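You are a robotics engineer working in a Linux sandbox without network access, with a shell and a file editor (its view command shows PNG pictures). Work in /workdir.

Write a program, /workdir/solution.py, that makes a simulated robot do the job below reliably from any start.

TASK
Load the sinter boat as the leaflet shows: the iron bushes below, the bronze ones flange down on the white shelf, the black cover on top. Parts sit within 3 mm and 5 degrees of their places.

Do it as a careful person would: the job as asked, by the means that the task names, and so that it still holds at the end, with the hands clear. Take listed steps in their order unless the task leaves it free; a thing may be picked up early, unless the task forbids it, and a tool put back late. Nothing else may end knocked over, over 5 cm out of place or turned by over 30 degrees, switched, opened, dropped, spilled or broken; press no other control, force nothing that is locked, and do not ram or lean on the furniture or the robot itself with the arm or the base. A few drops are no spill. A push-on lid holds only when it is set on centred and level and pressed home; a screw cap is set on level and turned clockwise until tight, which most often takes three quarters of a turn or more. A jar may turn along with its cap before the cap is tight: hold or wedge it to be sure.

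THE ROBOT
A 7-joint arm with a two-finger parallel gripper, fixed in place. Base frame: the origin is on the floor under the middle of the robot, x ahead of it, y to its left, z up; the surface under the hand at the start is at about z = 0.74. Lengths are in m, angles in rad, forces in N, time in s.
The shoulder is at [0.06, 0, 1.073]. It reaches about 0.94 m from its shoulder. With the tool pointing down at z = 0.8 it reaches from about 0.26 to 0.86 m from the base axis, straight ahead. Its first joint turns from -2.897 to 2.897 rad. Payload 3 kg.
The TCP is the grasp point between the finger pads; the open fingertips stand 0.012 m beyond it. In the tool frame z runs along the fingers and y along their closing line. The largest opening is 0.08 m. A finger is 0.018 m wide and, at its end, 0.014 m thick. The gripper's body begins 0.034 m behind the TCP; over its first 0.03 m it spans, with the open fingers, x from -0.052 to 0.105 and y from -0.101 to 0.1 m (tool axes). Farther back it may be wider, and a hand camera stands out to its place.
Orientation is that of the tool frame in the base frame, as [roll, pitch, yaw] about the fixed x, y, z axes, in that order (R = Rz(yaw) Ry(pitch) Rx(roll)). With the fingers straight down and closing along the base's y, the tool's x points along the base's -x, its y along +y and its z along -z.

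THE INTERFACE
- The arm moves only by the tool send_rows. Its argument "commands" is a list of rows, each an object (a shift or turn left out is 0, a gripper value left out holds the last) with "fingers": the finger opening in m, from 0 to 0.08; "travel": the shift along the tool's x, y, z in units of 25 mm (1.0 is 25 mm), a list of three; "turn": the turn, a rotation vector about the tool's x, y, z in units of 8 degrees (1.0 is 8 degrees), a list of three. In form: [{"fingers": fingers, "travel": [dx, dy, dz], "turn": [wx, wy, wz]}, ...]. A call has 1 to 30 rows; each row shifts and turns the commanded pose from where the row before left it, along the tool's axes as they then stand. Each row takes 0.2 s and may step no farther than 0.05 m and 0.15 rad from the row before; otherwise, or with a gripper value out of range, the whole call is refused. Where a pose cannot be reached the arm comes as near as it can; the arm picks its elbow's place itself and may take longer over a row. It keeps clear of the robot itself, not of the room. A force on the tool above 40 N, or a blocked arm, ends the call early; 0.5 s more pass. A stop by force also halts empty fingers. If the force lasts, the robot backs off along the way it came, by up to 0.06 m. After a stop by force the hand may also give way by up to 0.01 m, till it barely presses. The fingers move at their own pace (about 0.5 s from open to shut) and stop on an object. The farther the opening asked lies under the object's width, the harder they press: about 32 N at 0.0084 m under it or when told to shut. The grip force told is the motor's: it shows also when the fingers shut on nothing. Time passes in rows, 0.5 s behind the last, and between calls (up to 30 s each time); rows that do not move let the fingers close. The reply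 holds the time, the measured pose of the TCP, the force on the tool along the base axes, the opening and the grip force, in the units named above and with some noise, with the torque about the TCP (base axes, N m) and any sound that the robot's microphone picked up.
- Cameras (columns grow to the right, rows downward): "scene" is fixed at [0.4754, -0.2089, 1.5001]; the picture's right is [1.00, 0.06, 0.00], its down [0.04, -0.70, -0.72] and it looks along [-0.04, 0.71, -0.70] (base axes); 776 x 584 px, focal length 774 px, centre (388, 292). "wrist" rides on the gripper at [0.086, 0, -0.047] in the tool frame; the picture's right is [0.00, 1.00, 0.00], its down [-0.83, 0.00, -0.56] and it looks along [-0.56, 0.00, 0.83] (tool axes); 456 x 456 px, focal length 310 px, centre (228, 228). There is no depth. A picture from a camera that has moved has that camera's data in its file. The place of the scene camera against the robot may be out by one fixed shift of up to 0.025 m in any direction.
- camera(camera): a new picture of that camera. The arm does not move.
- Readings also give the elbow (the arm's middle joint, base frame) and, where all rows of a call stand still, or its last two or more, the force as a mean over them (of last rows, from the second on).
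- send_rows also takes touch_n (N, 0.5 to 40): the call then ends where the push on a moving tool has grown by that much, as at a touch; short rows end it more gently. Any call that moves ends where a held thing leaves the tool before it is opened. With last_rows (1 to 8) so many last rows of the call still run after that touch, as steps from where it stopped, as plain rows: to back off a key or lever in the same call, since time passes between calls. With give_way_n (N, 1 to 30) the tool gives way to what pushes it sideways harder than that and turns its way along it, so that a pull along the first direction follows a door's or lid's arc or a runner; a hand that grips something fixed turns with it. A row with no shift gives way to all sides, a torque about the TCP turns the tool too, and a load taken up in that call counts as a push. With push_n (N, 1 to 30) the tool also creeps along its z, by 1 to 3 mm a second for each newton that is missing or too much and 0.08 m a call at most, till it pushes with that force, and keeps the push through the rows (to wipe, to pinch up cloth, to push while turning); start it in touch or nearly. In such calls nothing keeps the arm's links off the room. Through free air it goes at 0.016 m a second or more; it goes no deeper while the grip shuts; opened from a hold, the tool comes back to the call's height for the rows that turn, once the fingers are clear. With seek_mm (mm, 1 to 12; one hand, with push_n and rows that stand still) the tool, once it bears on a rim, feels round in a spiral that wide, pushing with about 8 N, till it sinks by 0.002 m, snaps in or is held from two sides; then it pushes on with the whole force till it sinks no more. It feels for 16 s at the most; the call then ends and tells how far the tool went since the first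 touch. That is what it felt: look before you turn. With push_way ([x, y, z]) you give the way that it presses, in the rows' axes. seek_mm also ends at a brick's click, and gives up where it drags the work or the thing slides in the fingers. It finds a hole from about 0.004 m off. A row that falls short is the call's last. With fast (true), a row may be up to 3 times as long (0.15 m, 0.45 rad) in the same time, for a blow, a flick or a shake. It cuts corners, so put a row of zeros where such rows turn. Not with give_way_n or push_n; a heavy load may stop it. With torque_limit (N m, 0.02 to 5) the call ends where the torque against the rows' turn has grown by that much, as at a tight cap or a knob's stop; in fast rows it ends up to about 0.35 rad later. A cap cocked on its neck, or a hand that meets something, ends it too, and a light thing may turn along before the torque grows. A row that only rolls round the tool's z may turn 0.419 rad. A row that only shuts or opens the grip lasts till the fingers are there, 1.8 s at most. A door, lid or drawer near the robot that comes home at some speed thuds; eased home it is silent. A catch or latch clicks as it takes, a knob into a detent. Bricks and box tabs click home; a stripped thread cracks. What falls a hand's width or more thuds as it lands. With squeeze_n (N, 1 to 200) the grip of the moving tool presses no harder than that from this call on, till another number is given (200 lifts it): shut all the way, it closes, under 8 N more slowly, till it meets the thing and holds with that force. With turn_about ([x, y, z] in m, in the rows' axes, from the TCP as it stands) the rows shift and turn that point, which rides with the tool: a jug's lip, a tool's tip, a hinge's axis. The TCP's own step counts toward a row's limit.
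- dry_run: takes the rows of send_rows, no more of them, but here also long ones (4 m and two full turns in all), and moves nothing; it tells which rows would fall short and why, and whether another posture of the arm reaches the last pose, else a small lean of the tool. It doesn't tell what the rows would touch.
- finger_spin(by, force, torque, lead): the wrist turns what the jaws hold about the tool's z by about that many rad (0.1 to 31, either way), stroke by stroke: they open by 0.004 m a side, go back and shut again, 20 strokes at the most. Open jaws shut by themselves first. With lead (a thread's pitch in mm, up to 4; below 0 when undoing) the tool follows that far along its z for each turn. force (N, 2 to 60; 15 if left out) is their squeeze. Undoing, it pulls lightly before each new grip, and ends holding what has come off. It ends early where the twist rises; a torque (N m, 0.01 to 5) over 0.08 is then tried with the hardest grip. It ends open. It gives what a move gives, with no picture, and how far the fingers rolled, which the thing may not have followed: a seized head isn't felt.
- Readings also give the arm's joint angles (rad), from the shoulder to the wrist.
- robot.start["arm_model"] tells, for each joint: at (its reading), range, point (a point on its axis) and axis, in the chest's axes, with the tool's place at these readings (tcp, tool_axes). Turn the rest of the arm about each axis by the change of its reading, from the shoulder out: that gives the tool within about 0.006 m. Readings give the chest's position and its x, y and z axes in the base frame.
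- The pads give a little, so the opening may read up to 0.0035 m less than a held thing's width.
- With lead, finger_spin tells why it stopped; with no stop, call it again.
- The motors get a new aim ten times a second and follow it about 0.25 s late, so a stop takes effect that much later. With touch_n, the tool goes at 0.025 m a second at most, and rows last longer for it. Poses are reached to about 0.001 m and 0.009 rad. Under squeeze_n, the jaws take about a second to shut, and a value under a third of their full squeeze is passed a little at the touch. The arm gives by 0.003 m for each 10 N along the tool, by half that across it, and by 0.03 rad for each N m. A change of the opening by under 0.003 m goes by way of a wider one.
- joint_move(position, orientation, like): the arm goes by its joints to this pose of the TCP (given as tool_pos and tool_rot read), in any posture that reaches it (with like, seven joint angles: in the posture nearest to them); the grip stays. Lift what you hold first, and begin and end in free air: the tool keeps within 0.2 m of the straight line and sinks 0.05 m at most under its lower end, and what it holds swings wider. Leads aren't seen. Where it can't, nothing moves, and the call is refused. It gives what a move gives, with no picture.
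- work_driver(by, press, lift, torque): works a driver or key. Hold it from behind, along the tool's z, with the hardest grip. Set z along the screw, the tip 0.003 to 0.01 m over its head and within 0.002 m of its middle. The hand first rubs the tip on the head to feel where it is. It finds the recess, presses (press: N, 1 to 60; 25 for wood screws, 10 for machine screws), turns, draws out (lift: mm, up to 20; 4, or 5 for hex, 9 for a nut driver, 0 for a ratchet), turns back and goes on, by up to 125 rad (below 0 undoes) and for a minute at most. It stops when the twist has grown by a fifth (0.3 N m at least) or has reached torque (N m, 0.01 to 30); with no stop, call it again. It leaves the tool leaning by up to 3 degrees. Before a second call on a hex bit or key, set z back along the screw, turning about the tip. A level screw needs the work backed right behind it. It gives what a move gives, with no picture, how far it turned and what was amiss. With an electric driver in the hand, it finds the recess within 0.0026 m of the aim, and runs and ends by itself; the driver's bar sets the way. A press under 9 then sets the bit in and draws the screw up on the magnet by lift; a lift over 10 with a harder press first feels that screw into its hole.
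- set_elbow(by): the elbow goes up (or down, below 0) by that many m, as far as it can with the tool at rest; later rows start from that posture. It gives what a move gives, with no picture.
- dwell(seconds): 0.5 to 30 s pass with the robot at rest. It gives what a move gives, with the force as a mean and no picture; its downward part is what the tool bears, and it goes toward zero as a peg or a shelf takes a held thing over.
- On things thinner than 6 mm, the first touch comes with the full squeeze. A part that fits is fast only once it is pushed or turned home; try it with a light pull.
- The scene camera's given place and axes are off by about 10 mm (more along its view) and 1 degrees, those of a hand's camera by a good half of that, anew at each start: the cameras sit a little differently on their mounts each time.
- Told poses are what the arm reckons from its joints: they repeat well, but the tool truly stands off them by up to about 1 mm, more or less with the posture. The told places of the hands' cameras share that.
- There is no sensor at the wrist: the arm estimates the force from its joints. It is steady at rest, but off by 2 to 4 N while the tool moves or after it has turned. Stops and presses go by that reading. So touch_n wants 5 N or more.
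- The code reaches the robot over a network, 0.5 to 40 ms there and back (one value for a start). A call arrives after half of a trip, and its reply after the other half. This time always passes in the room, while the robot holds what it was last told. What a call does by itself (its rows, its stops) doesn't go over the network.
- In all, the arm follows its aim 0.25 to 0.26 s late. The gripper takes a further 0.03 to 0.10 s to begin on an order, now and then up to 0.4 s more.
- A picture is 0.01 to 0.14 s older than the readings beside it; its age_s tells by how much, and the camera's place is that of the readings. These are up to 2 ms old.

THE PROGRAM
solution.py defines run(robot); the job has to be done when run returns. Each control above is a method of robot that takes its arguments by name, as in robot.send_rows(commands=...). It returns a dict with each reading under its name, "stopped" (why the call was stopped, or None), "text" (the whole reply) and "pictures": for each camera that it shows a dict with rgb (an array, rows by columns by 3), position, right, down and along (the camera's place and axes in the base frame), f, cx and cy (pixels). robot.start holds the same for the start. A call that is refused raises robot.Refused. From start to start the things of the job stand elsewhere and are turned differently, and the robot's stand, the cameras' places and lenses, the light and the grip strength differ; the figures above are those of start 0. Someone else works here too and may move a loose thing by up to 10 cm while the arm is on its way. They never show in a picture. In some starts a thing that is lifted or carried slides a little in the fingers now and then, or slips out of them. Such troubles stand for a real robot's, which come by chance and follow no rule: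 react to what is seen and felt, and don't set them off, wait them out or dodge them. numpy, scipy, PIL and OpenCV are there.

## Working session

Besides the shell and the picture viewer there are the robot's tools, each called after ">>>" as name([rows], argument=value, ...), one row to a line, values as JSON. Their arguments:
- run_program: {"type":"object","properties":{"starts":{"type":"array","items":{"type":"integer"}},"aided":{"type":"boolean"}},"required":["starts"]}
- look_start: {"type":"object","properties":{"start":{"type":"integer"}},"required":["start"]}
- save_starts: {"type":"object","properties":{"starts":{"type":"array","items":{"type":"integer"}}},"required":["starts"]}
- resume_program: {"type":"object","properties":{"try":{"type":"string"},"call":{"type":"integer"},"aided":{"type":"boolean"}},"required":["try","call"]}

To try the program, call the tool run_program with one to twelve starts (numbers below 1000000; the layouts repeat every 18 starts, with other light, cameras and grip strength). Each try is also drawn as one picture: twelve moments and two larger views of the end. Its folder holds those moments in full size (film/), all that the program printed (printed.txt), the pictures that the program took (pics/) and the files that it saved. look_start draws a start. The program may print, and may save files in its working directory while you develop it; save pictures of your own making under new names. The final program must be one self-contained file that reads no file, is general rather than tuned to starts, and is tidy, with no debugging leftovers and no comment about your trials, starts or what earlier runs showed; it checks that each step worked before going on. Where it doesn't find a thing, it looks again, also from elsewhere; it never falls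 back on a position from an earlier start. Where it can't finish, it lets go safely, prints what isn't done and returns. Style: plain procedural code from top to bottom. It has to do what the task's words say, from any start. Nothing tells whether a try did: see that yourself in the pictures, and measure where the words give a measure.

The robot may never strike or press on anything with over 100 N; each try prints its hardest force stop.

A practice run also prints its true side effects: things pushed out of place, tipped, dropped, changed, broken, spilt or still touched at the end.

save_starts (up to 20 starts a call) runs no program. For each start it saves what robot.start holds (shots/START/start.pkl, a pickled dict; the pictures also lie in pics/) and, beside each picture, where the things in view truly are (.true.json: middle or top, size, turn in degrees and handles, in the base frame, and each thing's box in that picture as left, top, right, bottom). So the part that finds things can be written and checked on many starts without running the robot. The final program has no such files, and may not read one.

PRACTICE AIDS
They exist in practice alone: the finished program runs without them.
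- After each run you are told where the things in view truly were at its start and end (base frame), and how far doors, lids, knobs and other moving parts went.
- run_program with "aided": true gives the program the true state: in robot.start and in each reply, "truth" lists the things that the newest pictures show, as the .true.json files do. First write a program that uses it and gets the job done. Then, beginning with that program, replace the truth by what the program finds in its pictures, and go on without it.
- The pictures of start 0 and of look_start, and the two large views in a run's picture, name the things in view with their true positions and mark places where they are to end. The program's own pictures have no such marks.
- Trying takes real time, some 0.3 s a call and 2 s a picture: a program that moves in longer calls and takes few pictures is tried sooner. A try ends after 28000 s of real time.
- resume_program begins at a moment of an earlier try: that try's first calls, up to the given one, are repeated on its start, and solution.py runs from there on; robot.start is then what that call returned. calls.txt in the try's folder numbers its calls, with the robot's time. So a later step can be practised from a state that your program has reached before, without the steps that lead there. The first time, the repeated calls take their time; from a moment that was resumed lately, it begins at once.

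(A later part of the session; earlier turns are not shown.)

```bash
cd /workdir && sed -n 1,520p solution.py
```

```text
"""Load the sinter boat: iron bushes, props, shelf, bronze bushes, props, cover.

Every thing is a dict with its kind, the middle of its foot (pos) and its axes (rot).
Things are found by colour in the hand camera's pictures and measured by fitting the
edges of their known shapes. Grasps are chosen with a model of the hand and the arm.
"""
import functools
import itertools

import cv2
import numpy as np
from scipy.optimize import least_squares
from scipy.spatial.transform import Rotation

# ---------------------------------------------------------------- shapes (m)

TABLE = 0.74
UP = np.array([0.0, 0.0, 1.0])
PITCH = 0.046
END = 0.088
BASE_TOP = 0.016
PLATE = 0.008
SHOULDER = 0.044
SHELF_TOP = BASE_TOP + SHOULDER + PLATE

# rods: x, y, bottom, top, radius;  blocks: x, y, bottom, top, half length, half width;
# rings (mouths of holes): x, y, z, radius, and the way they face along z.
# Rods and blocks end where their chamfers begin, for that is where their edges show.
SHAPES = {
    "iron": {
        "rods": [(0, 0, 0.0008, 0.0272, 0.012)],
        "rings": [(0, 0, 0.0272, 0.006, 1), (0, 0, 0.0008, 0.006, -1)]},
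    "bronze": {
        "rods": [(0, 0, 0, 0.004, 0.016), (0, 0, 0.004, 0.0212, 0.010)],
        "rings": [(0, 0, 0.0212, 0.006, 1), (0, 0, 0.0008, 0.006, -1)]},
    "prop": {
        "rods": [(0, 0, 0, 0.0435, 0.011), (0, 0, 0.0435, 0.059, 0.005)],
        "rings": [(0, 0, 0, 0.006, -1)]},
    "shelf": {
        "blocks": [(0, 0, 0, PLATE, 0.105, 0.027)],
        "rods": [(x, 0, PLATE, 0.0185, 0.0053) for x in (-PITCH, 0, PITCH)],
        "rings": [(x, 0, PLATE, 0.0057, 1) for x in (-END, END)]},
    "cover": {
        "blocks": [(0, 0, 0, PLATE, 0.105, 0.027)],
        "rings": [(x, 0, PLATE, 0.0057, 1) for x in (-END, END)]},
    "boat": {
        "blocks": [(0, 0, 0, 0.0154, 0.105, 0.045)],
        "rods": [(x, 0, 0.0154, 0.0301, 0.0054) for x in (-PITCH, 0, PITCH)]
        + [(x, 0, 0.0154, 0.0242, 0.005) for x in (-END, END)]},
    "fixture": {"blocks": [(0, 0, 0, 0.004, 0.125, 0.065)]
                + [(x, y, 0.004, 0.012, 0.019, 0.014) for x in (-0.095, 0.095) for y in (-0.04, 0.04)]},
    "tray": {"blocks": [(0, 0, 0, 0.006, 0.085, 0.1225)]},
    "rest": {"blocks": [(x, 0, 0, 0.014, 0.006, 0.075) for x in (-0.055, 0.055)]
             + [(0, 0, 0, 0.005, 0.049, 0.01)]},
    "leaflet": {"blocks": [(0, 0.15, -0.13, 0, 0.21, 0.15)]},
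}
LEAFLET_SLOPE = np.radians(62)
ROUND = ("iron", "bronze", "prop")
FLAT = ("shelf", "cover")
COUNT = {"shelf": 1, "cover": 1, "tray": 1, "rest": 1, "prop": 4, "bronze": 3, "iron": 3}
# height of each part's middle over its foot
MIDDLE = {"iron": 0.014, "bronze": 0.009, "prop": 0.025, "shelf": 0.004, "cover": 0.004}

# ---------------------------------------------------------------- geometry


def turn(vector):
    """Rotation matrix of a rotation vector."""
    return cv2.Rodrigues(np.array(vector, float))[0]


def about_z(angle):
    return turn([0, 0, angle])


def turn_between(a, b):
    """Rotation vector, in base axes, that takes orientation a to orientation b."""
    return Rotation.from_matrix(b @ a.T).as_rotvec()


def norm(v):
    v = np.asarray(v)
    return np.sqrt(np.einsum("...i,...i", v, v))


def unit(v):
    return v / np.maximum(norm(v), 1e-12)[..., None]


def wrap(angle):
    return (angle + np.pi) % (2 * np.pi) - np.pi


def heading(v):
    return np.arctan2(v[1], v[0])


def axes_along(z):
    """Axes whose z lies along the given direction."""
    z = unit(np.array(z, float))
    x = unit(np.cross([0, 1, 0] if abs(z[1]) < 0.9 else [1, 0, 0], z))
    return np.column_stack([x, np.cross(z, x), z])


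def thing(kind, pos, rot=None):
    return {"kind": kind, "pos": np.array(pos, float),
            "rot": np.eye(3) if rot is None else np.array(rot, float)}


def pose(pos, rot):
    return {"pos": np.array(pos, float), "rot": np.array(rot, float)}


def shifted(body, by):
    return dict(body, pos=body["pos"] + by)


def at(body, local):
    """Points given in a body's axes, in the base frame."""
    return body["pos"] + np.asarray(local, float) @ body["rot"].T


def within(body, points):
    """Points given in the base frame, in a body's axes."""
    return (np.asarray(points, float) - body["pos"]) @ body["rot"]


def lean(body):
    return np.arccos(np.clip(body["rot"][2, 2], -1, 1))


def middle(body):
    return at(body, [0, 0, MIDDLE[body["kind"]]])


def solids(kind, which):
    return SHAPES[kind].get(which, [])


def crosses_box(start, way, low, high):
    """Which of the segments from start to start + way pass through the box."""
    way = np.where(np.abs(way) < 1e-9, 1e-9, way)
    a, b = (low - start) / way, (high - start) / way
    return np.maximum(np.minimum(a, b).max(-1), 0) < np.minimum(np.maximum(a, b).min(-1), 1)


def hidden_by(body, points, eye, skin):
    """Which points the body, shrunk by skin, hides from the eye."""
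    start = within(body, points)
    way = within(body, eye) - start
    hidden = np.zeros(len(points), bool)
    for x, y, z0, z1, hx, hy in solids(body["kind"], "blocks"):
        hidden |= crosses_box(start, way, np.array([x - hx, y - hy, z0]) + skin,
                              np.array([x + hx, y + hy, z1]) - skin)
    climb = np.where(np.abs(way[:, 2]) < 1e-9, 1e-9, way[:, 2])
    for x, y, z0, z1, radius in solids(body["kind"], "rods"):
        a, b = (z0 + skin - start[:, 2]) / climb, (z1 - skin - start[:, 2]) / climb
        first, last = np.maximum(np.minimum(a, b), 0), np.minimum(np.maximum(a, b), 1)
        flat, along = start[:, :2] - [x, y], way[:, :2]
        nearest = -(flat * along).sum(1) / np.maximum((along * along).sum(1), 1e-12)
        nearest = np.minimum(np.maximum(nearest, first), last)
        hidden |= (first < last) & (norm(flat + nearest[:, None] * along) < radius - skin)
    return hidden


def outside(excess):
    """Signed distance to a box, from how far a point lies beyond each pair of its faces."""
    return norm(np.maximum(excess, 0)) + np.minimum(excess.max(-1), 0)


def gap(body, points, pegs=True):
    """Signed distance of each point to the body, with or without its pegs."""
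    local = within(body, points)
    gaps = [outside(np.abs(local - [x, y, (z0 + z1) / 2]) - [hx, hy, (z1 - z0) / 2])
            for x, y, z0, z1, hx, hy in solids(body["kind"], "blocks")]
    gaps += [outside(np.stack([norm(local[..., :2] - [x, y]) - radius,
                               np.abs(local[..., 2] - (z0 + z1) / 2) - (z1 - z0) / 2], -1))
             for x, y, z0, z1, radius in solids(body["kind"], "rods") if pegs or radius > 0.006]
    return np.min(gaps, 0)


@functools.lru_cache(maxsize=None)
def rims(kind):
    """Points along a shape's edges and round its rods, in its own axes."""
    points, t = [], np.arange(16) * np.pi / 8
    for x, y, z0, z1, radius in solids(kind, "rods"):
        for z in np.linspace(z0, z1, int((z1 - z0) / 0.009) + 2):
            points.append(np.column_stack([x + radius * np.cos(t), y + radius * np.sin(t), z + 0 * t]))
    for x, y, z0, z1, hx, hy in solids(kind, "blocks"):
        corners = [(x - hx, y - hy), (x + hx, y - hy), (x + hx, y + hy), (x - hx, y + hy)]
        for a, b in zip(corners, corners[1:] + corners[:1]):
            for z in (z0, z1) if kind in FLAT else (z1,):
                points.append(np.linspace(a + (z,), b + (z,), int(norm(np.subtract(a, b)) / 0.006) + 2))
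    return np.concatenate(points)


def floor_under(point, others):
    """The height of the flat top, of the table or a thing, that lies under a point."""
    tops = [TABLE]
    for body in others:
        x, y, _ = within(body, point)
        tops += [at(body, [x, y, z1])[2] for bx, by, _, z1, hx, hy in solids(body["kind"], "blocks")
                 if abs(x - bx) < hx and abs(y - by) < hy and lean(body) < 0.1]
    return max(top for top in tops if top < point[2] or top == TABLE)


@functools.lru_cache(maxsize=64)
def hand_boxes(opening):
    """The hand as boxes (low corner, high corner) in tool axes; the fingers come first."""
    h = opening / 2
    boxes = []
    for inner, outer, half, z0, z1 in ((h, h + 0.015, 0.0095, -0.009, 0.012),
                                       (h + 0.006, h + 0.021, 0.011, -0.018, -0.009),
                                       (h + 0.010, h + 0.027, 0.012, -0.034, -0.018)):
        boxes.append([(-half, inner, z0), (half, outer, z1)])
        boxes.append([(-half, -outer, z0), (half, -inner, z1)])
    boxes += [[(-0.021, -0.102, -0.060), (0.021, 0.102, -0.034)],
              [(-0.031, -0.104, -0.110), (0.031, 0.104, -0.060)],
              [(-0.053, -0.019, -0.086), (-0.028, 0.019, -0.044)],
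              [(0.074, -0.016, -0.088), (0.112, 0.016, -0.050)],
              [(0.028, -0.008, -0.102), (0.080, 0.008, -0.070)],
              [(-0.046, -0.090, -0.160), (0.046, 0.090, -0.110)],
              [(-0.070, -0.070, -0.300), (0.070, 0.070, -0.160)]]
    return np.array(boxes)

# ---------------------------------------------------------------- fitting shapes to pictures

# The correction to the hand camera's given place and axes, found by calibrate().
mount = {"shift": np.zeros(3), "turn": np.eye(3)}


def make_view(picture, opening=0.0):
    """A picture with its camera's data, in tones that also bring out dark edges and those of colour."""
    rgb = picture["rgb"].astype(np.float32)
    grey = cv2.GaussianBlur(16 * np.sqrt(rgb + 4).mean(-1), (0, 0), 0.6)
    warmth = cv2.GaussianBlur(220 * np.log((rgb[..., 0] + 15) / (rgb[..., 2] + 15)), (0, 0), 1.4)
    tone = np.dstack([grey, warmth])
    gx, gy = (cv2.Sobel(tone, cv2.CV_32F, *order, scale=1 / 8) for order in ((1, 0), (0, 1)))
    grain = np.median(np.sqrt((gx * gx + gy * gy).sum(-1)))
    slant = np.dstack([(gx * gx - gy * gy).sum(-1), 2 * (gx * gy).sum(-1)])
    return {"rgb": rgb, "tone": tone, "slant": cv2.GaussianBlur(slant, (0, 0), 0.8),
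            "faint": max(2.0, 2 * grain),
            "given_pos": np.array(picture["position"], float),
            "given_rot": np.column_stack([picture[k] for k in ("right", "down", "along")]),
            "f": picture["f"], "centre": np.array([picture["cx"], picture["cy"]]) - 0.5,
            "tool": None, "opening": opening, "held": None}


def camera(view):
    if view["tool"] is None:
        return {"pos": view["given_pos"], "rot": view["given_rot"]}
    return {"pos": view["given_pos"] + view["given_rot"] @ mount["shift"],
            "rot": view["given_rot"] @ mount["turn"]}


def project(view, points):
    local = within(camera(view), points)
    return view["centre"] + view["f"] * local[..., :2] / np.maximum(local[..., 2:], 1e-3)


def zoom(view, point):
    """Pixels to the metre at a point."""
    return view["f"] / norm(camera(view)["pos"] - point)


def at_height(view, pixels, z):
    """Where the rays through the pixels meet the level z."""
    eye = camera(view)
    flat = (np.asarray(pixels, float) - view["centre"]) / view["f"]
    rays = np.concatenate([flat, np.ones(flat.shape[:-1] + (1,))], -1) @ eye["rot"].T
    return eye["pos"] + rays * (z - eye["pos"][2]) / np.minimum(rays[..., 2:], -1e-3)


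def sample(image, pixels):
    flat = np.asarray(pixels, np.float32).reshape(-1, 2)
    padded = np.zeros((-(-len(flat) // 1024) * 1024, 2), np.float32)
    padded[:len(flat)] = flat
    values = cv2.remap(image, padded.reshape(-1, 1024, 2), None, cv2.INTER_LINEAR,
                       borderMode=cv2.BORDER_REPLICATE)
    return values.reshape(len(padded), -1)[:len(flat)].reshape(pixels.shape[:-1] + image.shape[2:])


def in_sight(view, points, others=()):
    """Which points lie in the picture, clear of the fingers, their load and the other things."""
    pixels = project(view, points)
    size = np.array(view["rgb"].shape[1::-1])
    seen = ((pixels > 3) & (pixels < size - 4)).all(-1)
    eye = camera(view)["pos"]
    if not seen.any():
        return seen
    if view["tool"] is not None:
        margin = view.get("margin", 0.0015)
        start = within(view["tool"], points)
        way = within(view["tool"], eye) - start
        fingers = hand_boxes(view["opening"])[:6, :, None]
        seen &= ~crosses_box(start, way, fingers[:, 0] - margin, fingers[:, 1] + margin).any(0)
    centre = points.mean(0)
    spread, ray = norm(points - centre).max(), unit(eye - centre)
    for other in others:
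        to_other = other["pos"] - centre
        size = 0.065 if other["kind"] in ROUND else 0.37 if other["kind"] == "leaflet" else 0.15
        if norm(to_other - ray * max(to_other @ ray, 0)) < spread + size:
            seen &= ~hidden_by(other, points, eye, 0.0003)
    return seen


def edges(kind, eye, step):
    """Points and directions along a shape's edges and outline, seen from eye (own axes)."""
    points, ways = [], []

    def line(a, b):
        a, b = np.array(a), np.array(b)
        length = norm(b - a)
        n = int(min(max(length / step, 1), 40))
        points.append(a + ((np.arange(n) + 0.5) / n)[:, None] * (b - a))
        ways.append(np.ones((n, 1)) * (b - a) / length)

    def ring(x, y, z, radius):
        n = int(min(max(2 * np.pi * radius / step, 10), 60))
        t = np.arange(n) * 2 * np.pi / n
        points.append(np.column_stack([x + radius * np.cos(t), y + radius * np.sin(t), z + 0 * t]))
        ways.append(np.column_stack([-np.sin(t), np.cos(t), 0 * t]))

    for x, y, z0, z1, radius in solids(kind, "rods"):
        ring(x, y, z0, radius)
        ring(x, y, z1, radius)
        to_eye = eye[:2] - [x, y]
        if norm(to_eye) > 1.5 * radius:
            for side in (-1, 1):
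                t = heading(to_eye) + side * np.arccos(radius / norm(to_eye))
                rim = [x + radius * np.cos(t), y + radius * np.sin(t)]
                line(rim + [z0], rim + [z1])
    for x, y, z, radius, facing in solids(kind, "rings"):
        if (eye[2] - z) * facing > 0.25 * norm(eye - [x, y, z]):
            ring(x, y, z, radius)
    for x, y, z0, z1, hx, hy in solids(kind, "blocks"):
        corners = [(x - hx, y - hy), (x + hx, y - hy), (x + hx, y + hy), (x - hx, y + hy)]
        for a, b in zip(corners, corners[1:] + corners[:1]):
            line(a + (z1,), b + (z1,))
    return np.concatenate(points), np.concatenate(ways)


def outline(view, body, others=(), pixels_apart=3.0):
    """The body's edge points that the view shows: places, pixels, normals; and their share."""
    eye = camera(view)["pos"]
    points, ways = edges(body["kind"], within(body, eye), pixels_apart / zoom(view, body["pos"]))
    points, ways = at(body, points), ways @ body["rot"].T
    facing = ~hidden_by(body, points, eye, 0.0002)
    seen = facing & in_sight(view, points, others)
    points, ways = points[seen], ways[seen]
    pixels = project(view, points)
    along = unit(project(view, points + 1e-4 * ways) - pixels)
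    return points, pixels, along[:, ::-1] * [1, -1], seen.sum() / max(facing.sum(), 1)


def edge_offsets(view, pixels, normals, reach):
    """How far along each normal the likeliest edge lies, and how strong it is."""
    steps = np.arange(-reach - 1, reach + 1.01, 0.5)
    across = pixels[:, None] + steps[:, None] * normals[:, None]
    aside = (normals[:, ::-1] * [1, -1])[:, None]
    profile = sample(view["tone"], np.array([across - aside, across, across + aside])).mean(0)
    slope = norm(profile[:, 2:] - profile[:, :-2])
    left, peak, right = slope[:, :-2], slope[:, 1:-1], slope[:, 2:]
    merit = np.sqrt(peak) * np.exp(-0.5 * (steps[2:-2] / (0.7 * reach)) ** 2)
    merit = merit * ((peak >= left) & (peak > right))
    rows, best = np.arange(len(pixels)), merit.argmax(1)
    a, b, c = left[rows, best], peak[rows, best], right[rows, best]
    fraction = np.clip(0.5 * (a - c) / np.minimum(a - 2 * b + c, -1e-6), -0.5, 0.5)
    strength = b * b / (b * b + 4 * view["faint"] ** 2) * (merit[rows, best] > 0)
    return steps[2:-2][best] + 0.5 * fraction, strength


def edge_along(view, pixels, normals):
    """From 0 to 1: how clearly an edge with that normal runs through each pixel."""
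    double = np.column_stack([normals[:, 0] ** 2 - normals[:, 1] ** 2, 2 * normals.prod(1)])
    slant = sample(view["slant"], pixels)
    size = norm(slant)
    alike = np.maximum((slant * double).sum(-1) / (size + 1e-6), 0)
    return alike ** 2 * size / (size + view["faint"] ** 2)


def blockers(view, others):
    return list(others) + ([view["held"]] if view["held"] else [])


def fit(body, views, play, others=(), reaches=(5, 4, 3, 2, 1.5, 1.5), axes=np.eye(3)):
    """The body moved onto its edges in the views; play: its likely shifts and turns along axes."""
    first, body = body, dict(body)
    frame = np.kron(np.eye(2), axes)
    stiffness = frame @ np.diag(1 / np.square(play)) @ frame.T
    for reach in reaches:
        gone = np.r_[body["pos"] - first["pos"], turn_between(first["rot"], body["rot"])]
        left, right = stiffness.copy(), -stiffness @ gone
        for view in views:
            points, pixels, normals, _ = outline(view, body, blockers(view, others))
            if len(points) < 8:
                continue
            offsets, strength = edge_offsets(view, pixels, normals, reach)
            eye = camera(view)
            local = within(eye, points)
            pull = np.column_stack([normals, -(normals * local[:, :2]).sum(1) / local[:, 2]])
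            pull = (pull * view["f"] / local[:, 2:]) @ eye["rot"].T
            slopes = np.hstack([pull, np.cross(points - body["pos"], pull)])
            weight = strength / (1 + (offsets / (0.3 * reach)) ** 2) / (0.6 * reach) ** 2
            left += slopes.T @ (slopes * weight[:, None])
            right += slopes.T @ (offsets * weight)
        change = np.linalg.solve(left, right)
        body["pos"] = body["pos"] + change[:3]
        body["rot"] = turn(change[3:]) @ body["rot"]
    return body


def support(view, body, others):
    """The pixels of the body's outline, and from 0 to 1 how well each lies on an edge of the picture."""
    points, pixels, normals, _ = outline(view, body, blockers(view, others), 2.0)
    if not len(points):
        return pixels, np.zeros(0)
    offsets, strength = edge_offsets(view, pixels, normals, 2)
    close = np.exp(-0.5 * (offsets / (0.5 + 0.0005 * zoom(view, body["pos"]))) ** 2)
    return pixels, close * (strength > 0) * edge_along(view, pixels, normals)


def agreement(body, views, others=()):
    """From 0 to 1: how much of the body's outline lies on edges of the pictures."""
    return np.concatenate([support(view, body, others)[1] for view in views] + [np.zeros(12)]).mean()


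def weakest_half(body, views, others):
    """The agreement of the half of the outline that lies worst; it is low for a mere corner of another thing."""
    angles, weakest = np.arange(12) * np.pi / 6, []
    for pixels, values in (support(view, body, others) for view in views):
        if len(values) > 8:
            halves = (pixels - pixels.mean(0)) @ [np.cos(angles), np.sin(angles)] >= 0
            weakest.append((values @ halves / np.maximum(halves.sum(0), 1)).min())
    return np.mean(weakest or [0.0])


def slide_onto(body, views, shifts, others=()):
    """The body moved by the shift that lays it best on the edges, and how well it lies."""
    total, count = np.zeros(len(shifts)), 12.0
    for view in views:
        points, _, normals, _ = outline(view, body, blockers(view, others), 4.0)
        if len(points):
            total += edge_along(view, project(view, points + shifts[:, None]), normals).sum(1)
            count += len(points)
    return shifted(body, shifts[total.argmax()]), total.max() / count


def grid(span, step, heights=(0.0,)):
    line = np.arange(-span, span + step / 2, step)
    return np.stack(np.meshgrid(line, line, heights), -1).reshape(-1, 3)


def calibrate(boat, views, seen_boats):
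    """Fits the camera's mount and the boat to where each view, on its own, shows the boat."""
    marks = [(x, 0, 0.03) for x in (-END, 0, END)]
    marks += [(x, y, BASE_TOP) for x in (-0.08, 0, 0.08) for y in (-0.04, 0.04)]
    pixels = [project(view, at(seen, marks)) for view, seen in zip(views, seen_boats)]
    shown = [in_sight(view, at(seen, marks)) for view, seen in zip(views, seen_boats)]

    def placed(x):
        mount["shift"], mount["turn"] = x[:3], turn(x[3:6])
        return thing("boat", boat["pos"] + x[6:9], turn(x[9:]) @ boat["rot"])

    def misses(x):
        points = at(placed(x), marks)
        off = [(project(v, points) - p)[s].ravel() for v, p, s in zip(views, pixels, shown)]
        return np.concatenate(off + [0.5 * x / ([0.01] * 3 + [0.02] * 3 + [1, 1, 0.00002, 0.002, 0.002, 1])])

    best = least_squares(misses, np.zeros(12), x_scale=0.01, loss="soft_l1")
    return placed(best.x), np.sqrt(np.mean(best.fun[:-12] ** 2))

# ---------------------------------------------------------------- finding things

CELL = 0.003
LEVEL = (0.02, 0.02, 0.001, 0.002, 0.002, 0.1)
FREE = (0.01, 0.01, 0.006, 0.25, 0.25, 0.1)
UPRIGHT = (0.01, 0.01, 0.005, 0.001, 0.001, 0.001)
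SLIDING = (0.003, 0.003, 0.00002, 0.0002, 0.0002, 0.02)
NEAR = (3, 2, 2, 1.5, 1.5)
WIDE = (8, 6, 5, 4, 3, 2, 1.5)
table = {}


def learn_table_colour(views):
    pixels = np.vstack([view["rgb"][60:340:6, ::6].reshape(-1, 3) for view in views])
    warmth = np.log((pixels[:, 0] + 3) / (pixels[:, 2] + 3))
    table["colour"] = np.median(pixels[warmth < np.quantile(warmth, 0.2) + 0.08], 0)


def band(x, low, high, soft=0.05):
    return np.clip(np.minimum(x - low, high - x) / soft + 0.5, 0, 1)


def colour(view, name):
    """From 0 to 1 for each pixel: how much it has that colour, judged against the blue table."""
    if "shades" not in view:
        rgb = np.log((cv2.GaussianBlur(view["rgb"], (0, 0), 0.8) + 3) / (table["colour"] + 3), dtype=np.float32)
        view["shades"] = rgb[..., 0] - rgb[..., 2], rgb[..., 1] - rgb[..., ::2].mean(-1), rgb.mean(-1)
    warm, green, light = view["shades"]
    if name == "table":
        return band(warm, -0.2, 0.1)
    if name == "dark":
        return band(warm, 0.1, 0.34) * band(light, -3, -0.15, 0.2)
    if name == "white":
        return band(warm, 0.22, 0.46) * band(light, -0.1, 3, 0.2)
    if name == "prop":
        return band(warm, 0.44, 0.76) * band(green, 0, 1, 0.02)
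    if name == "wood":
        return band(warm, 0.72, 1.3) * band(warm - 7 * green, 0.3, 0.82)
    if name == "bronze":
        return band(warm - 7 * green, 0.85, 9)
    return band(warm, -0.2, 0.3)


def bright_spots(view):
    """Small bright spots with darkness all round, as the boat's pegs are."""
    light = np.log(cv2.GaussianBlur(view["rgb"].mean(-1), (0, 0), 1) + 10)
    spots = np.zeros_like(light)
    for radius in (8, 13, 20):
```

```bash
cd /workdir && sed -n 520,1000p solution.py
```

```text
    for radius in (8, 13, 20):
        ring = cv2.circle(np.zeros((41, 41), np.uint8), (20, 20), radius, 1)
        spots = np.maximum(spots, np.clip((light - cv2.dilate(light, ring)) / 0.4, 0, 1))
    return spots


def busy_spots(view):
    """Where edges of more than one direction meet, as on a small part."""
    size = np.sqrt(norm(view["slant"]))[..., None]
    slant = view["slant"] / (size + 1e-6) ** 2 * np.clip(size / view["faint"] - 0.7, 0, 2)
    return cv2.GaussianBlur(norm(slant), (0, 0), 5) - norm(cv2.GaussianBlur(slant, (0, 0), 5))


def plan_view(views, paint, z, area, others=()):
    """What paint gives for the views, laid on the level z over a square area (middle, half side)."""
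    n = int(2 * area[1] / CELL)
    total, weight = np.zeros((n, n), np.float32), np.full((n, n), 0.05, np.float32)
    for view in views:
        h, w = view["rgb"].shape[:2]
        pixels = np.stack(np.meshgrid(np.arange(4, w, 8) - 0.5, np.arange(4, h, 8) - 0.5), -1)
        ground = at_height(view, pixels, z)
        clear = in_sight(view, ground.reshape(-1, 3), blockers(view, others)).reshape(pixels.shape[:2])
        clear = cv2.erode(clear.astype(np.float32), np.ones((3, 3)))
        clear *= np.minimum(0.4 / norm(ground - camera(view)["pos"]), 1.5) ** 2
        clear = cv2.resize(clear, (w, h)) * (1 if view["tool"] else 8)
        corners = np.float32([[0.3, 0.3], [0.7, 0.3], [0.7, 0.7], [0.3, 0.7]]) * np.float32([w, h])
        cells = (at_height(view, corners, z)[:, :2] - area[0][:2] + area[1]) / CELL
        warp = cv2.getPerspectiveTransform(corners, np.float32(cells))
        total += cv2.warpPerspective(np.float32(paint(view) * clear), warp, (n, n))
        weight += cv2.warpPerspective(clear, warp, (n, n))
    return total / weight


def peaks(score, area, z, least, apart, most):
    """The highest places of a plan view: (point, row, column)."""
    size = 2 * int(apart / CELL) + 1
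    rows, columns = np.nonzero((score >= cv2.dilate(score, np.ones((size, size)))) & (score > least))
    found = []
    for i in np.argsort(-score[rows, columns]):
        point = np.r_[area[0][:2] - area[1] + CELL * np.array([columns[i], rows[i]]), z]
        if len(found) < most and all(norm(point - other[0]) > apart for other in found):
            found.append((point, rows[i], columns[i]))
    return found


def stencil(patches, rim):
    """A filter that takes the mean over the patches (x, y, half sizes) less that of a rim round them."""
    y, x = (np.mgrid[-80:81, -80:81] * CELL).astype(np.float32)
    beyond = np.min([np.maximum(abs(x - px) - hx, abs(y - py) - hy) for px, py, hx, hy in patches], 0)
    inner, outer = beyond <= 0, (beyond > CELL) & (beyond < 0.016)
    return np.float32(inner / inner.sum() - rim * outer / outer.sum())


def match(plan, pattern, area, z, least, most, angles=np.arange(0, 180, 3.0)):
    """Places and headings at which the pattern fits the plan view best."""
    scores = np.array([cv2.filter2D(plan, -1, cv2.warpAffine(
        pattern, cv2.getRotationMatrix2D((80, 80), -angle, 1), (161, 161)),
        borderType=cv2.BORDER_CONSTANT) for angle in angles])
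    return [(point, np.radians(angles[scores[:, row, column].argmax()]))
            for point, row, column in peaks(scores.max(0), area, z, least, 0.03, most)]


def showing(views, point, others=(), most=5):
    """The views that show a point best."""
    good = [v for v in views if in_sight(v, np.array([point]), blockers(v, others))[0]]
    return sorted(good, key=lambda v: -zoom(v, point))[:most]


def highest(bodies, least=-np.inf):
    return max((body for body in bodies if body["score"] > least), key=lambda body: body["score"], default=None)


def best_of(bodies, views, others=()):
    """The body that the pictures bear out best, with that measure as its "score"."""
    return highest([dict(body, score=agreement(body, views, others)) for body in bodies])


def boat_in(view, guess, span=0.021):
    """The boat as one view shows it, whatever the error of the camera's place."""
    play = (0.02, 0.02, 0.02, 0.02, 0.02, 0.03)
    shifts = grid(span, 2 / zoom(view, guess["pos"]))
    boats = [slide_onto(shifted(guess, k * span * UP), [view], shifts)[0] for k in (-0.6, -0.3, 0, 0.3, 0.6)]
    return best_of([fit(boat, [view], play, reaches=(5, 4, 3, 2, 1.5, 1.5)) for boat in boats], [view])


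def find_boat(view):
    area = (np.zeros(3), 1.0)
    plan = plan_view([view], bright_spots, TABLE + 0.033, area)
    plan = cv2.GaussianBlur(cv2.dilate(plan, np.ones((3, 3))), (0, 0), 1)
    pegs = stencil([(x, 0, CELL, CELL) for x in (-END, -PITCH, 0, PITCH, END)], 0)
    boats = [boat_in(view, thing("boat", point, about_z(angle)))
             for point, angle in match(plan, pegs, area, TABLE + 0.004, 0.25, 6)]
    return highest(boats, 0.45)


def find_leaflet(views, area):
    """The leaflet, by its lower edge, which faces the robot."""
    plan = plan_view(views, lambda view: colour(view, "white"), TABLE, area)
    pattern = stencil([(0, 0.018, 0.213, 0.018)], 1.5)
    pattern[88:] = np.maximum(pattern[88:], 0)
    angles = np.degrees(heading(area[0])) - 90 + np.arange(-48, 49, 2.0)
    found = []
    for point, angle in match(plan, pattern, area, TABLE, 0.4, 3, angles):
        sheet = thing("leaflet", point, about_z(angle) @ turn([LEAFLET_SLOPE, 0, 0]))
        near = showing(views, point + 0.03 * UP, most=7)
        found.append(best_of([fit(sheet, near, LEVEL, reaches=(12, 10) + WIDE)], near))
    return highest(found, 0.2)


def find_slab(kind, views, area, others, level):
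    """The tray, the rest, the shelf or the cover; the last two may lie aslant."""
    name, top = {"tray": ("dark", 0.006), "rest": ("wood", 0.012),
                 "shelf": ("white", 0.016), "cover": ("dark", 0.018)}[kind]
    plan = plan_view(views, lambda v: colour(v, name), level + top, area, others)
    pattern = stencil([(x, y, hx, hy) for x, y, _, _, hx, hy in solids(kind, "blocks")], 0.7)
    found = []
    for point, angle in match(plan, pattern, area, level, 0.15 if kind == "rest" else 0.3, 4):
        body = thing(kind, point, about_z(angle))
        near = showing(views, point + 0.03 * UP, others)
        if not near or not on_the_table([point]):
            continue
        if kind in FLAT:
            found.append(settle_plate(body, near, others, level))
        else:
            body = slide_onto(body, near, grid(0.012, 0.002), others)[0]
            found.append(best_of([fit(body, near, LEVEL, others, WIDE)], near, others))
    return [body for body in found if body["score"] > 0.35 and (kind not in FLAT or plausible(body, views, others))]


def settle_plate(guess, views, others, level):
    """Tries the guess and the ways a plate can lie near it on that level, and keeps the best."""
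    flat = thing(guess["kind"], np.r_[guess["pos"][:2], level], about_z(heading(guess["rot"][:, 0])))

    def lying(roll, pitch, height, yaw=0.0):
        return dict(shifted(flat, height * UP), rot=flat["rot"] @ about_z(yaw) @ turn([roll, pitch, 0]))

    def settled(bodies):
        return best_of([fit(body, views, FREE, others, WIDE) for body in bodies], views, others)

    ways = [(0, 0, 0), (0, 0, 0.014), (0.35, 0, 0.01), (-0.35, 0, 0.01), (0, 0.09, 0.01), (0, -0.09, 0.01)]
    near = grid(0.012, 0.002)
    best = settled(slide_onto(body, views, near, others)[0] for body in [guess] + [lying(*way) for way in ways])
    if best["score"] > 0.55:
        return best
    propped = [lying(0, pitch, height, yaw) for pitch in (-0.45, -0.3, -0.18, 0.18, 0.3, 0.45)
               for height in (0.008, 0.03) for yaw in (-0.05, 0, 0.05)]
    far = grid(0.1, 0.007) * [1, 0.2, 0]
    likeliest = sorted((slide_onto(body, views, far @ body["rot"].T, others) for body in propped),
                       key=lambda option: -option[1])
    return highest([best, settled(body for body, _ in likeliest[:6])])


def plausible(body, views, others=()):
    """Whether the body has room where it is thought to be, and the pictures show its colour there."""
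    kind = body["kind"]
    needed = 0.007 if kind in ROUND else 0.0
    if middle(body)[2] < TABLE + needed or any(gap(other, middle(body), False) < needed for other in others):
        return False
    if kind in FLAT:
        points = at(body, [(x, y, PLATE) for x in np.linspace(-0.1, 0.1, 11) for y in (-0.02, 0.02)])
    else:
        points = at(body, [(0.007 * np.cos(t), 0.007 * np.sin(t), MIDDLE[kind] * k)
                           for t in range(6) for k in (0.4, 1.0, 1.6)])
    name = {"shelf": "white", "cover": "dark"}.get(kind, kind)
    shares = [sample(colour(view, name), project(view, points))[in_sight(view, points, blockers(view, others))]
              for view in showing(views, middle(body) + 0.01 * UP)]
    shares = np.concatenate(shares + [np.zeros(1)])
    return shares.mean() > (0.75 if kind == "iron" else 0.5)


def resting_ways(kind):
    """The ways a round part can rest: its axis, and the height of its middle."""
    def ring(angle, count, span=2 * np.pi):
        return [about_z(span * k / count) @ [np.sin(angle), 0, np.cos(angle)] for k in range(count)]

    if kind == "iron":
        return [(UP, 0.014)] + [(a, 0.017) for a in ring(0.3, 5)] + [(a, 0.012) for a in ring(1.57, 12, np.pi)]
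    if kind == "bronze":
        return ([(UP, 0.009), (-UP, 0.013)] + [(a, 0.012) for a in ring(0.3, 6)]
                + [(a, 0.0125) for a in ring(1.91, 30)])
    return [(UP, 0.025)] + [(a, 0.011) for a in ring(1.57, 36)]


def upended(bush):
    """An iron bush, which is the same from both ends, with the other end for its foot."""
    return dict(bush, pos=at(bush, [0, 0, 0.028]), rot=bush["rot"] * [1, -1, -1])


def grounded(body, views, others):
    """The body with its score, which is lessened where it would sink into the table or float."""
    lowest = at(body, rims(body["kind"]))[:, 2].min()
    sunk, afloat = TABLE - lowest, min(0.008, lowest - floor_under(middle(body), others))
    return dict(body, score=agreement(body, views, others) - 25 * max(0, sunk - 0.0025, afloat - 0.0035))


def settle_round(guess, views, others, level):
    """Tries the guess and the ways a round part can rest near it on that level, and keeps the best."""
    kind, point = guess["kind"], middle(guess)
    span = 0.02 if kind == "prop" else 0.012
    step = max(0.0012, 1.6 / max(zoom(view, point) for view in views))

    def slid(axis, height):
        body = thing(kind, np.r_[point[:2], level + height] - MIDDLE[kind] * axis, axes_along(axis))
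        return slide_onto(body, views, grid(span, step, (0, 0.005)), others)

    def freed(body):
        return grounded(fit(body, views, FREE, others, (3,) + NEAR), views, others)

    ways = resting_ways(kind)
    standing = slid(*ways[0])[0]
    upright = grounded(fit(standing, views, UPRIGHT, others, NEAR), views, others)
    other = highest(map(freed, [standing, guess]))
    if other["score"] < 0.75:
        likeliest = sorted((slid(*way) for way in ways[1:]), key=lambda option: -option[1])[:6]
        other = highest([other] + [freed(body) for body, _ in likeliest])
    if upright["score"] > other["score"] - 0.025:
        return upright
    return upended(other) if kind == "iron" and other["rot"][2, 2] < 0 else other


def overlap(a, b):
    return norm(middle(a) - middle(b)) < 0.019


def bare_table(views, area):
    """1 in the cells of the area's plan view that show the table's top."""
    blue = plan_view(views, lambda view: colour(view, "table"), TABLE, area)
    return cv2.morphologyEx(np.uint8(blue > 0.6), cv2.MORPH_OPEN, np.ones((7, 7)))


def table_outline(bare, corner):
    """The corners of the table's top."""
    patches = cv2.findContours(bare, cv2.RETR_EXTERNAL, cv2.CHAIN_APPROX_SIMPLE)[0]
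    hull = cv2.convexHull(max(patches, key=cv2.contourArea))
    return np.float32(corner[:2] + CELL * hull.reshape(-1, 2))


def on_the_table(points):
    return min(cv2.pointPolygonTest(table["outline"], (float(x), float(y)), True) for x, y, _ in points) > 0.008


def find_round(kind, views, area, others, level):
    """All bushes or props of one kind on that level of the area that are not among the others."""
    paint = busy_spots if kind == "iron" else lambda view: colour(view, kind)
    plan = plan_view(views, paint, level + 0.016, area, [b for b in others if b["kind"] == "leaflet"])
    plan = cv2.GaussianBlur(plan, (0, 0), 1 if kind == "iron" else 2)
    found = []
    for point, _, _ in peaks(plan, area, level + 0.016, 0.2 if kind == "iron" else 0.3, 0.015, 80):
        near = showing(views, point + 0.012 * UP, others, 4)
        taken = any(gap(other, point, False) < 0.004 for other in list(others) + found)
        if taken or not near or not on_the_table([point]) or norm(point[:2]) > 1.02:
            continue
        body = settle_round(thing(kind, np.r_[point[:2], level]), near, others, level)
        if body["score"] > 0.24 and plausible(body, near, others):
            found.append(body)
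    return found
# ---------------------------------------------------------------- the arm

DOWN = np.diag([-1.0, 1.0, -1.0])
SPIN_RANGE = (-1.9, 3.5)
WRIST = (0.2067, 0.088)  # the wrist's middle lies so far behind the TCP, and so far off the tool's axis
FOLD, STRETCH = 0.22, 0.719  # and at least and at most so far from the shoulder
NARROWEST = 0.015  # fingers nearer together than this hold nothing
arm = {}


class Trouble(Exception):
    """A step did not go as planned."""


class Hopeless(Exception):
    """The job cannot be finished."""


def read(reply):
    arm["tool"] = pose(reply["tool_pos"], Rotation.from_euler("xyz", reply["tool_rot"]).as_matrix())
    arm["opening"] = reply["grip_width"]
    arm["force"] = np.array(reply["contact_force"])
    arm["joints"] = np.array(reply["joint angles"])


def connect(robot):
    model, chest = robot.start["arm_model"], robot.start["chest position"]
    arm.clear()
    arm.update(robot=robot, held=None, rest=np.array(model["at"]), limits=np.array(model["range"]),
               points=np.array(model["point"]) + chest, axes=unit(np.array(model["axis"])))
    read(robot.start)
    arm["home"] = arm["aim"] = arm["tool"]
    arm["shoulder"] = arm["points"][1]
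    lens = make_view(robot.start["pictures"]["wrist"])
    arm["lens"] = pose(within(arm["tool"], lens["given_pos"]), arm["tool"]["rot"].T @ lens["given_rot"])


def forward(joints):
    """The tool's pose at these joint angles, and its rates of change with them."""
    rot, shift, points, axes = np.eye(3), np.zeros(3), [], []
    for point, axis, angle in zip(arm["points"], arm["axes"], joints - arm["rest"]):
        points.append(rot @ point + shift)
        axes.append(rot @ axis)
        rot = rot @ turn(axis * angle)
        shift = points[-1] - rot @ point
    tool = pose(rot @ arm["home"]["pos"] + shift, rot @ arm["home"]["rot"])
    return tool, np.hstack([np.cross(axes, tool["pos"] - points), axes]).T


def to_polar(tool):
    """A pose as bearing, radius, height, spin and the two parts of its slant."""
    out = tool["pos"] - arm["shoulder"]
    bearing = heading(out)
    rot = about_z(-bearing) @ tool["rot"] @ DOWN.T
    axis = np.cross(UP, rot[:, 2])
    slant = unit(axis) * np.arctan2(norm(axis), rot[2, 2])
    half = np.mean(SPIN_RANGE)
    spin = half + wrap(heading((turn(-slant) @ rot)[:, 0]) - half)
    return np.array([bearing, norm(out[:2]), tool["pos"][2], spin, slant[0], slant[1]])


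def from_polar(bearing, radius, height, spin=0.0, slant_side=0.0, slant_in=0.0):
    pos = arm["shoulder"] * [1, 1, 0] + about_z(bearing) @ [radius, 0, height]
    return pose(pos, about_z(bearing) @ turn([slant_side, slant_in, 0]) @ about_z(spin) @ DOWN)


def spare_reach(tool):
    """How much farther the wrist could go from the shoulder."""
    to_wrist = tool["pos"] - WRIST[0] * tool["rot"][:, 2] - arm["shoulder"]
    along = to_wrist @ tool["rot"][:, 2]
    return STRETCH - np.hypot(np.sqrt(to_wrist @ to_wrist - along ** 2) - WRIST[1], along)


def cramped(tool):
    """Whether the elbow would have to fold too far, at this pose or on the way up from it."""
    x, y, z = tool["pos"] - WRIST[0] * tool["rot"][:, 2] - arm["shoulder"]
    return np.hypot(np.hypot(x, y) - WRIST[1], max(z, 0)) < FOLD


def plain_posture(tool):
    """Rough joint angles for a pose, with the elbow up."""
    bearing, radius, _, spin, _, _ = to_polar(tool)
    return np.array([bearing, 2.2 * radius - 0.9, 0, 3.2 - 2.4 * radius, 0, 1.4, -spin])


def in_reach(tool):
    _, radius, _, spin, _, _ = to_polar(tool)
    if not SPIN_RANGE[0] < spin < SPIN_RANGE[1] or radius < 0.22 or cramped(tool) or spare_reach(tool) < 0:
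        return False
    low, high = arm["limits"].T + [[0.04], [-0.04]]
    joints = plain_posture(tool)
    scale = np.array([1, 1, 1, 0.25, 0.25, 0.25])
    free = np.array([1, 1, 0.5, 1, 1, 1, 1])
    for _ in range(40):
        now, rates = forward(joints)
        miss = np.r_[tool["pos"] - now["pos"], turn_between(now["rot"], tool["rot"])] * scale
        if norm(miss) < 0.0005:
            return True
        rates = rates * scale[:, None] * free
        step = free * (rates.T @ np.linalg.solve(rates @ rates.T + (1e-5 + 0.02 * norm(miss)) * np.eye(6), miss))
        joints = np.clip(joints + step / max(1, 2 * np.abs(step).max()), low, high)
    return False


def between(a, b, step=0.04, angle=0.13):
    """Poses from a to b: a straight line for short ways, an arc round the robot for long ones."""
    way, twist = b["pos"] - a["pos"], turn_between(a["rot"], b["rot"])
    if norm(way[:2]) < 0.12 and norm(twist) < 0.25:
        n = int(max(norm(way) / step, norm(twist) / angle)) + 1
        return [pose(a["pos"] + way * k / n, turn(twist * k / n) @ a["rot"]) for k in range(1, n + 1)]
    p, q = to_polar(a), to_polar(b)
    change = np.abs(q - p)
    length = norm(change[:3] * [max(p[1], q[1]), 1, 1])
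    n = int(max(length / step, (change[0] + change[3] + norm(change[4:])) / angle)) + 1
    return [from_polar(*(p + (q - p) * k / n)) for k in range(1, n + 1)]


def rows_through(poses, last):
    rows = []
    for nxt in poses:
        rows.append({"travel": (within(last, nxt["pos"]) / 0.025).tolist(),
                     "turn": (turn_between(last["rot"], nxt["rot"]) @ last["rot"] / np.radians(8)).tolist()})
        last = nxt
    return rows


def send(poses, fingers=None, from_row=0, **options):
    """Moves the tool through the poses; tells why it stopped early, or None."""
    for first in range(0, len(poses), 30):
        part = poses[first:first + 30]
        rows = rows_through(part, arm["aim"])
        if fingers is not None and 0 <= from_row - first < 30:
            rows[from_row - first]["fingers"] = float(fingers)
        try:
            reply = arm["robot"].send_rows(commands=rows, **options)
        except arm["robot"].Refused as refusal:
            raise Trouble("a move was refused: %s" % refusal)
        read(reply)
        miss = arm["tool"]["pos"] - part[-1]["pos"]
        twist = turn_between(part[-1]["rot"], arm["tool"]["rot"])
        if reply["stopped"] or norm(miss) > 0.012:
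            arm["aim"] = arm["tool"]
            return reply["stopped"] or "fell short"
        arm["aim"] = pose(part[-1]["pos"] + 0.25 * miss, turn(0.25 * twist) @ part[-1]["rot"])
    return None


def move(poses, fingers=None, from_row=0):
    why = send(poses + poses[-1:], fingers, from_row)
    if why:
        raise Trouble("a move stopped: %s" % why)


def straight(goal, step=0.03):
    move(between(arm["aim"], goal, step))


def rise(by):
    """Lifts the tool by that much, or as far as the arm can."""
    top = shifted(arm["tool"], by * UP)
    send(between(arm["aim"], top, 0.03) + [top])


def feel(goal, force=7.0):
    """Moves the tool slowly in a line until it is there or touches; tells how far it fell short."""
    send(between(arm["aim"], goal, 0.0025), touch_n=force)
    return norm(goal["pos"] - arm["tool"]["pos"])


def set_fingers(opening):
    send([arm["aim"]] * 2, opening)


def holding():
    return bool(arm["held"]) and arm["opening"] > NARROWEST


def check_hold():
    if arm["held"] and not holding():
        raise Trouble("the part has slipped out")


def untwist():
    """Lifts the hand high over the table and brings the arm back to its plain posture there."""
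    rise(0.1)
    check_hold()
    bearing, _, _, spin, _, _ = to_polar(arm["tool"])
    high = from_polar(bearing, 0.5, 1.12, spin)
    send(between(arm["aim"], high))
    check_hold()
    try:
        read(arm["robot"].joint_move(position=high["pos"].tolist(), like=plain_posture(high).tolist(),
                                     orientation=Rotation.from_matrix(high["rot"]).as_euler("xyz").tolist()))
    except arm["robot"].Refused as refusal:
        print("The arm keeps its posture:", refusal)
    arm["aim"] = arm["tool"]
    check_hold()


def snap():
    """A picture of the hand camera."""
    picture = arm["robot"].camera(camera="wrist")["pictures"]["wrist"]
    view = make_view(picture, arm["opening"])
    rot = view["given_rot"] @ arm["lens"]["rot"].T
    view["tool"] = pose(view["given_pos"] - rot @ arm["lens"]["pos"], rot)
    return view

# ---------------------------------------------------------------- planning

world = {"fixed": [], "loose": [], "loaded": []}
snags = []  # poses of the tool from which taking a part went wrong
ghosts = []  # places where a part seemed to be and was not
BOX_MARKS = np.array([(x, y, z) for x in (-1, 1) for y in (-1, 1) for z in np.linspace(-1, 1, 4)])
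# A gap to a flat support may be smaller than others; the leaflet is given a wide berth.
TRUST = {"table": 4, "tray": 4, "fixture": 2, "boat": 2, "rest": 3, "leaflet": 0.4}
GRIP_HEIGHTS = {"iron": (0.020, 0.024), "bronze": (0.0185, 0.021, 0.0235), "prop": (0.033, 0.039)}
TIPS = np.radians([0, -16, 16, -24, 24, -32, 32])
EASY_SPIN = np.pi / 2


def things(*but):
    return [body for group in world.values() for body in group if not any(body is b for b in but)]


@functools.lru_cache(maxsize=64)
```

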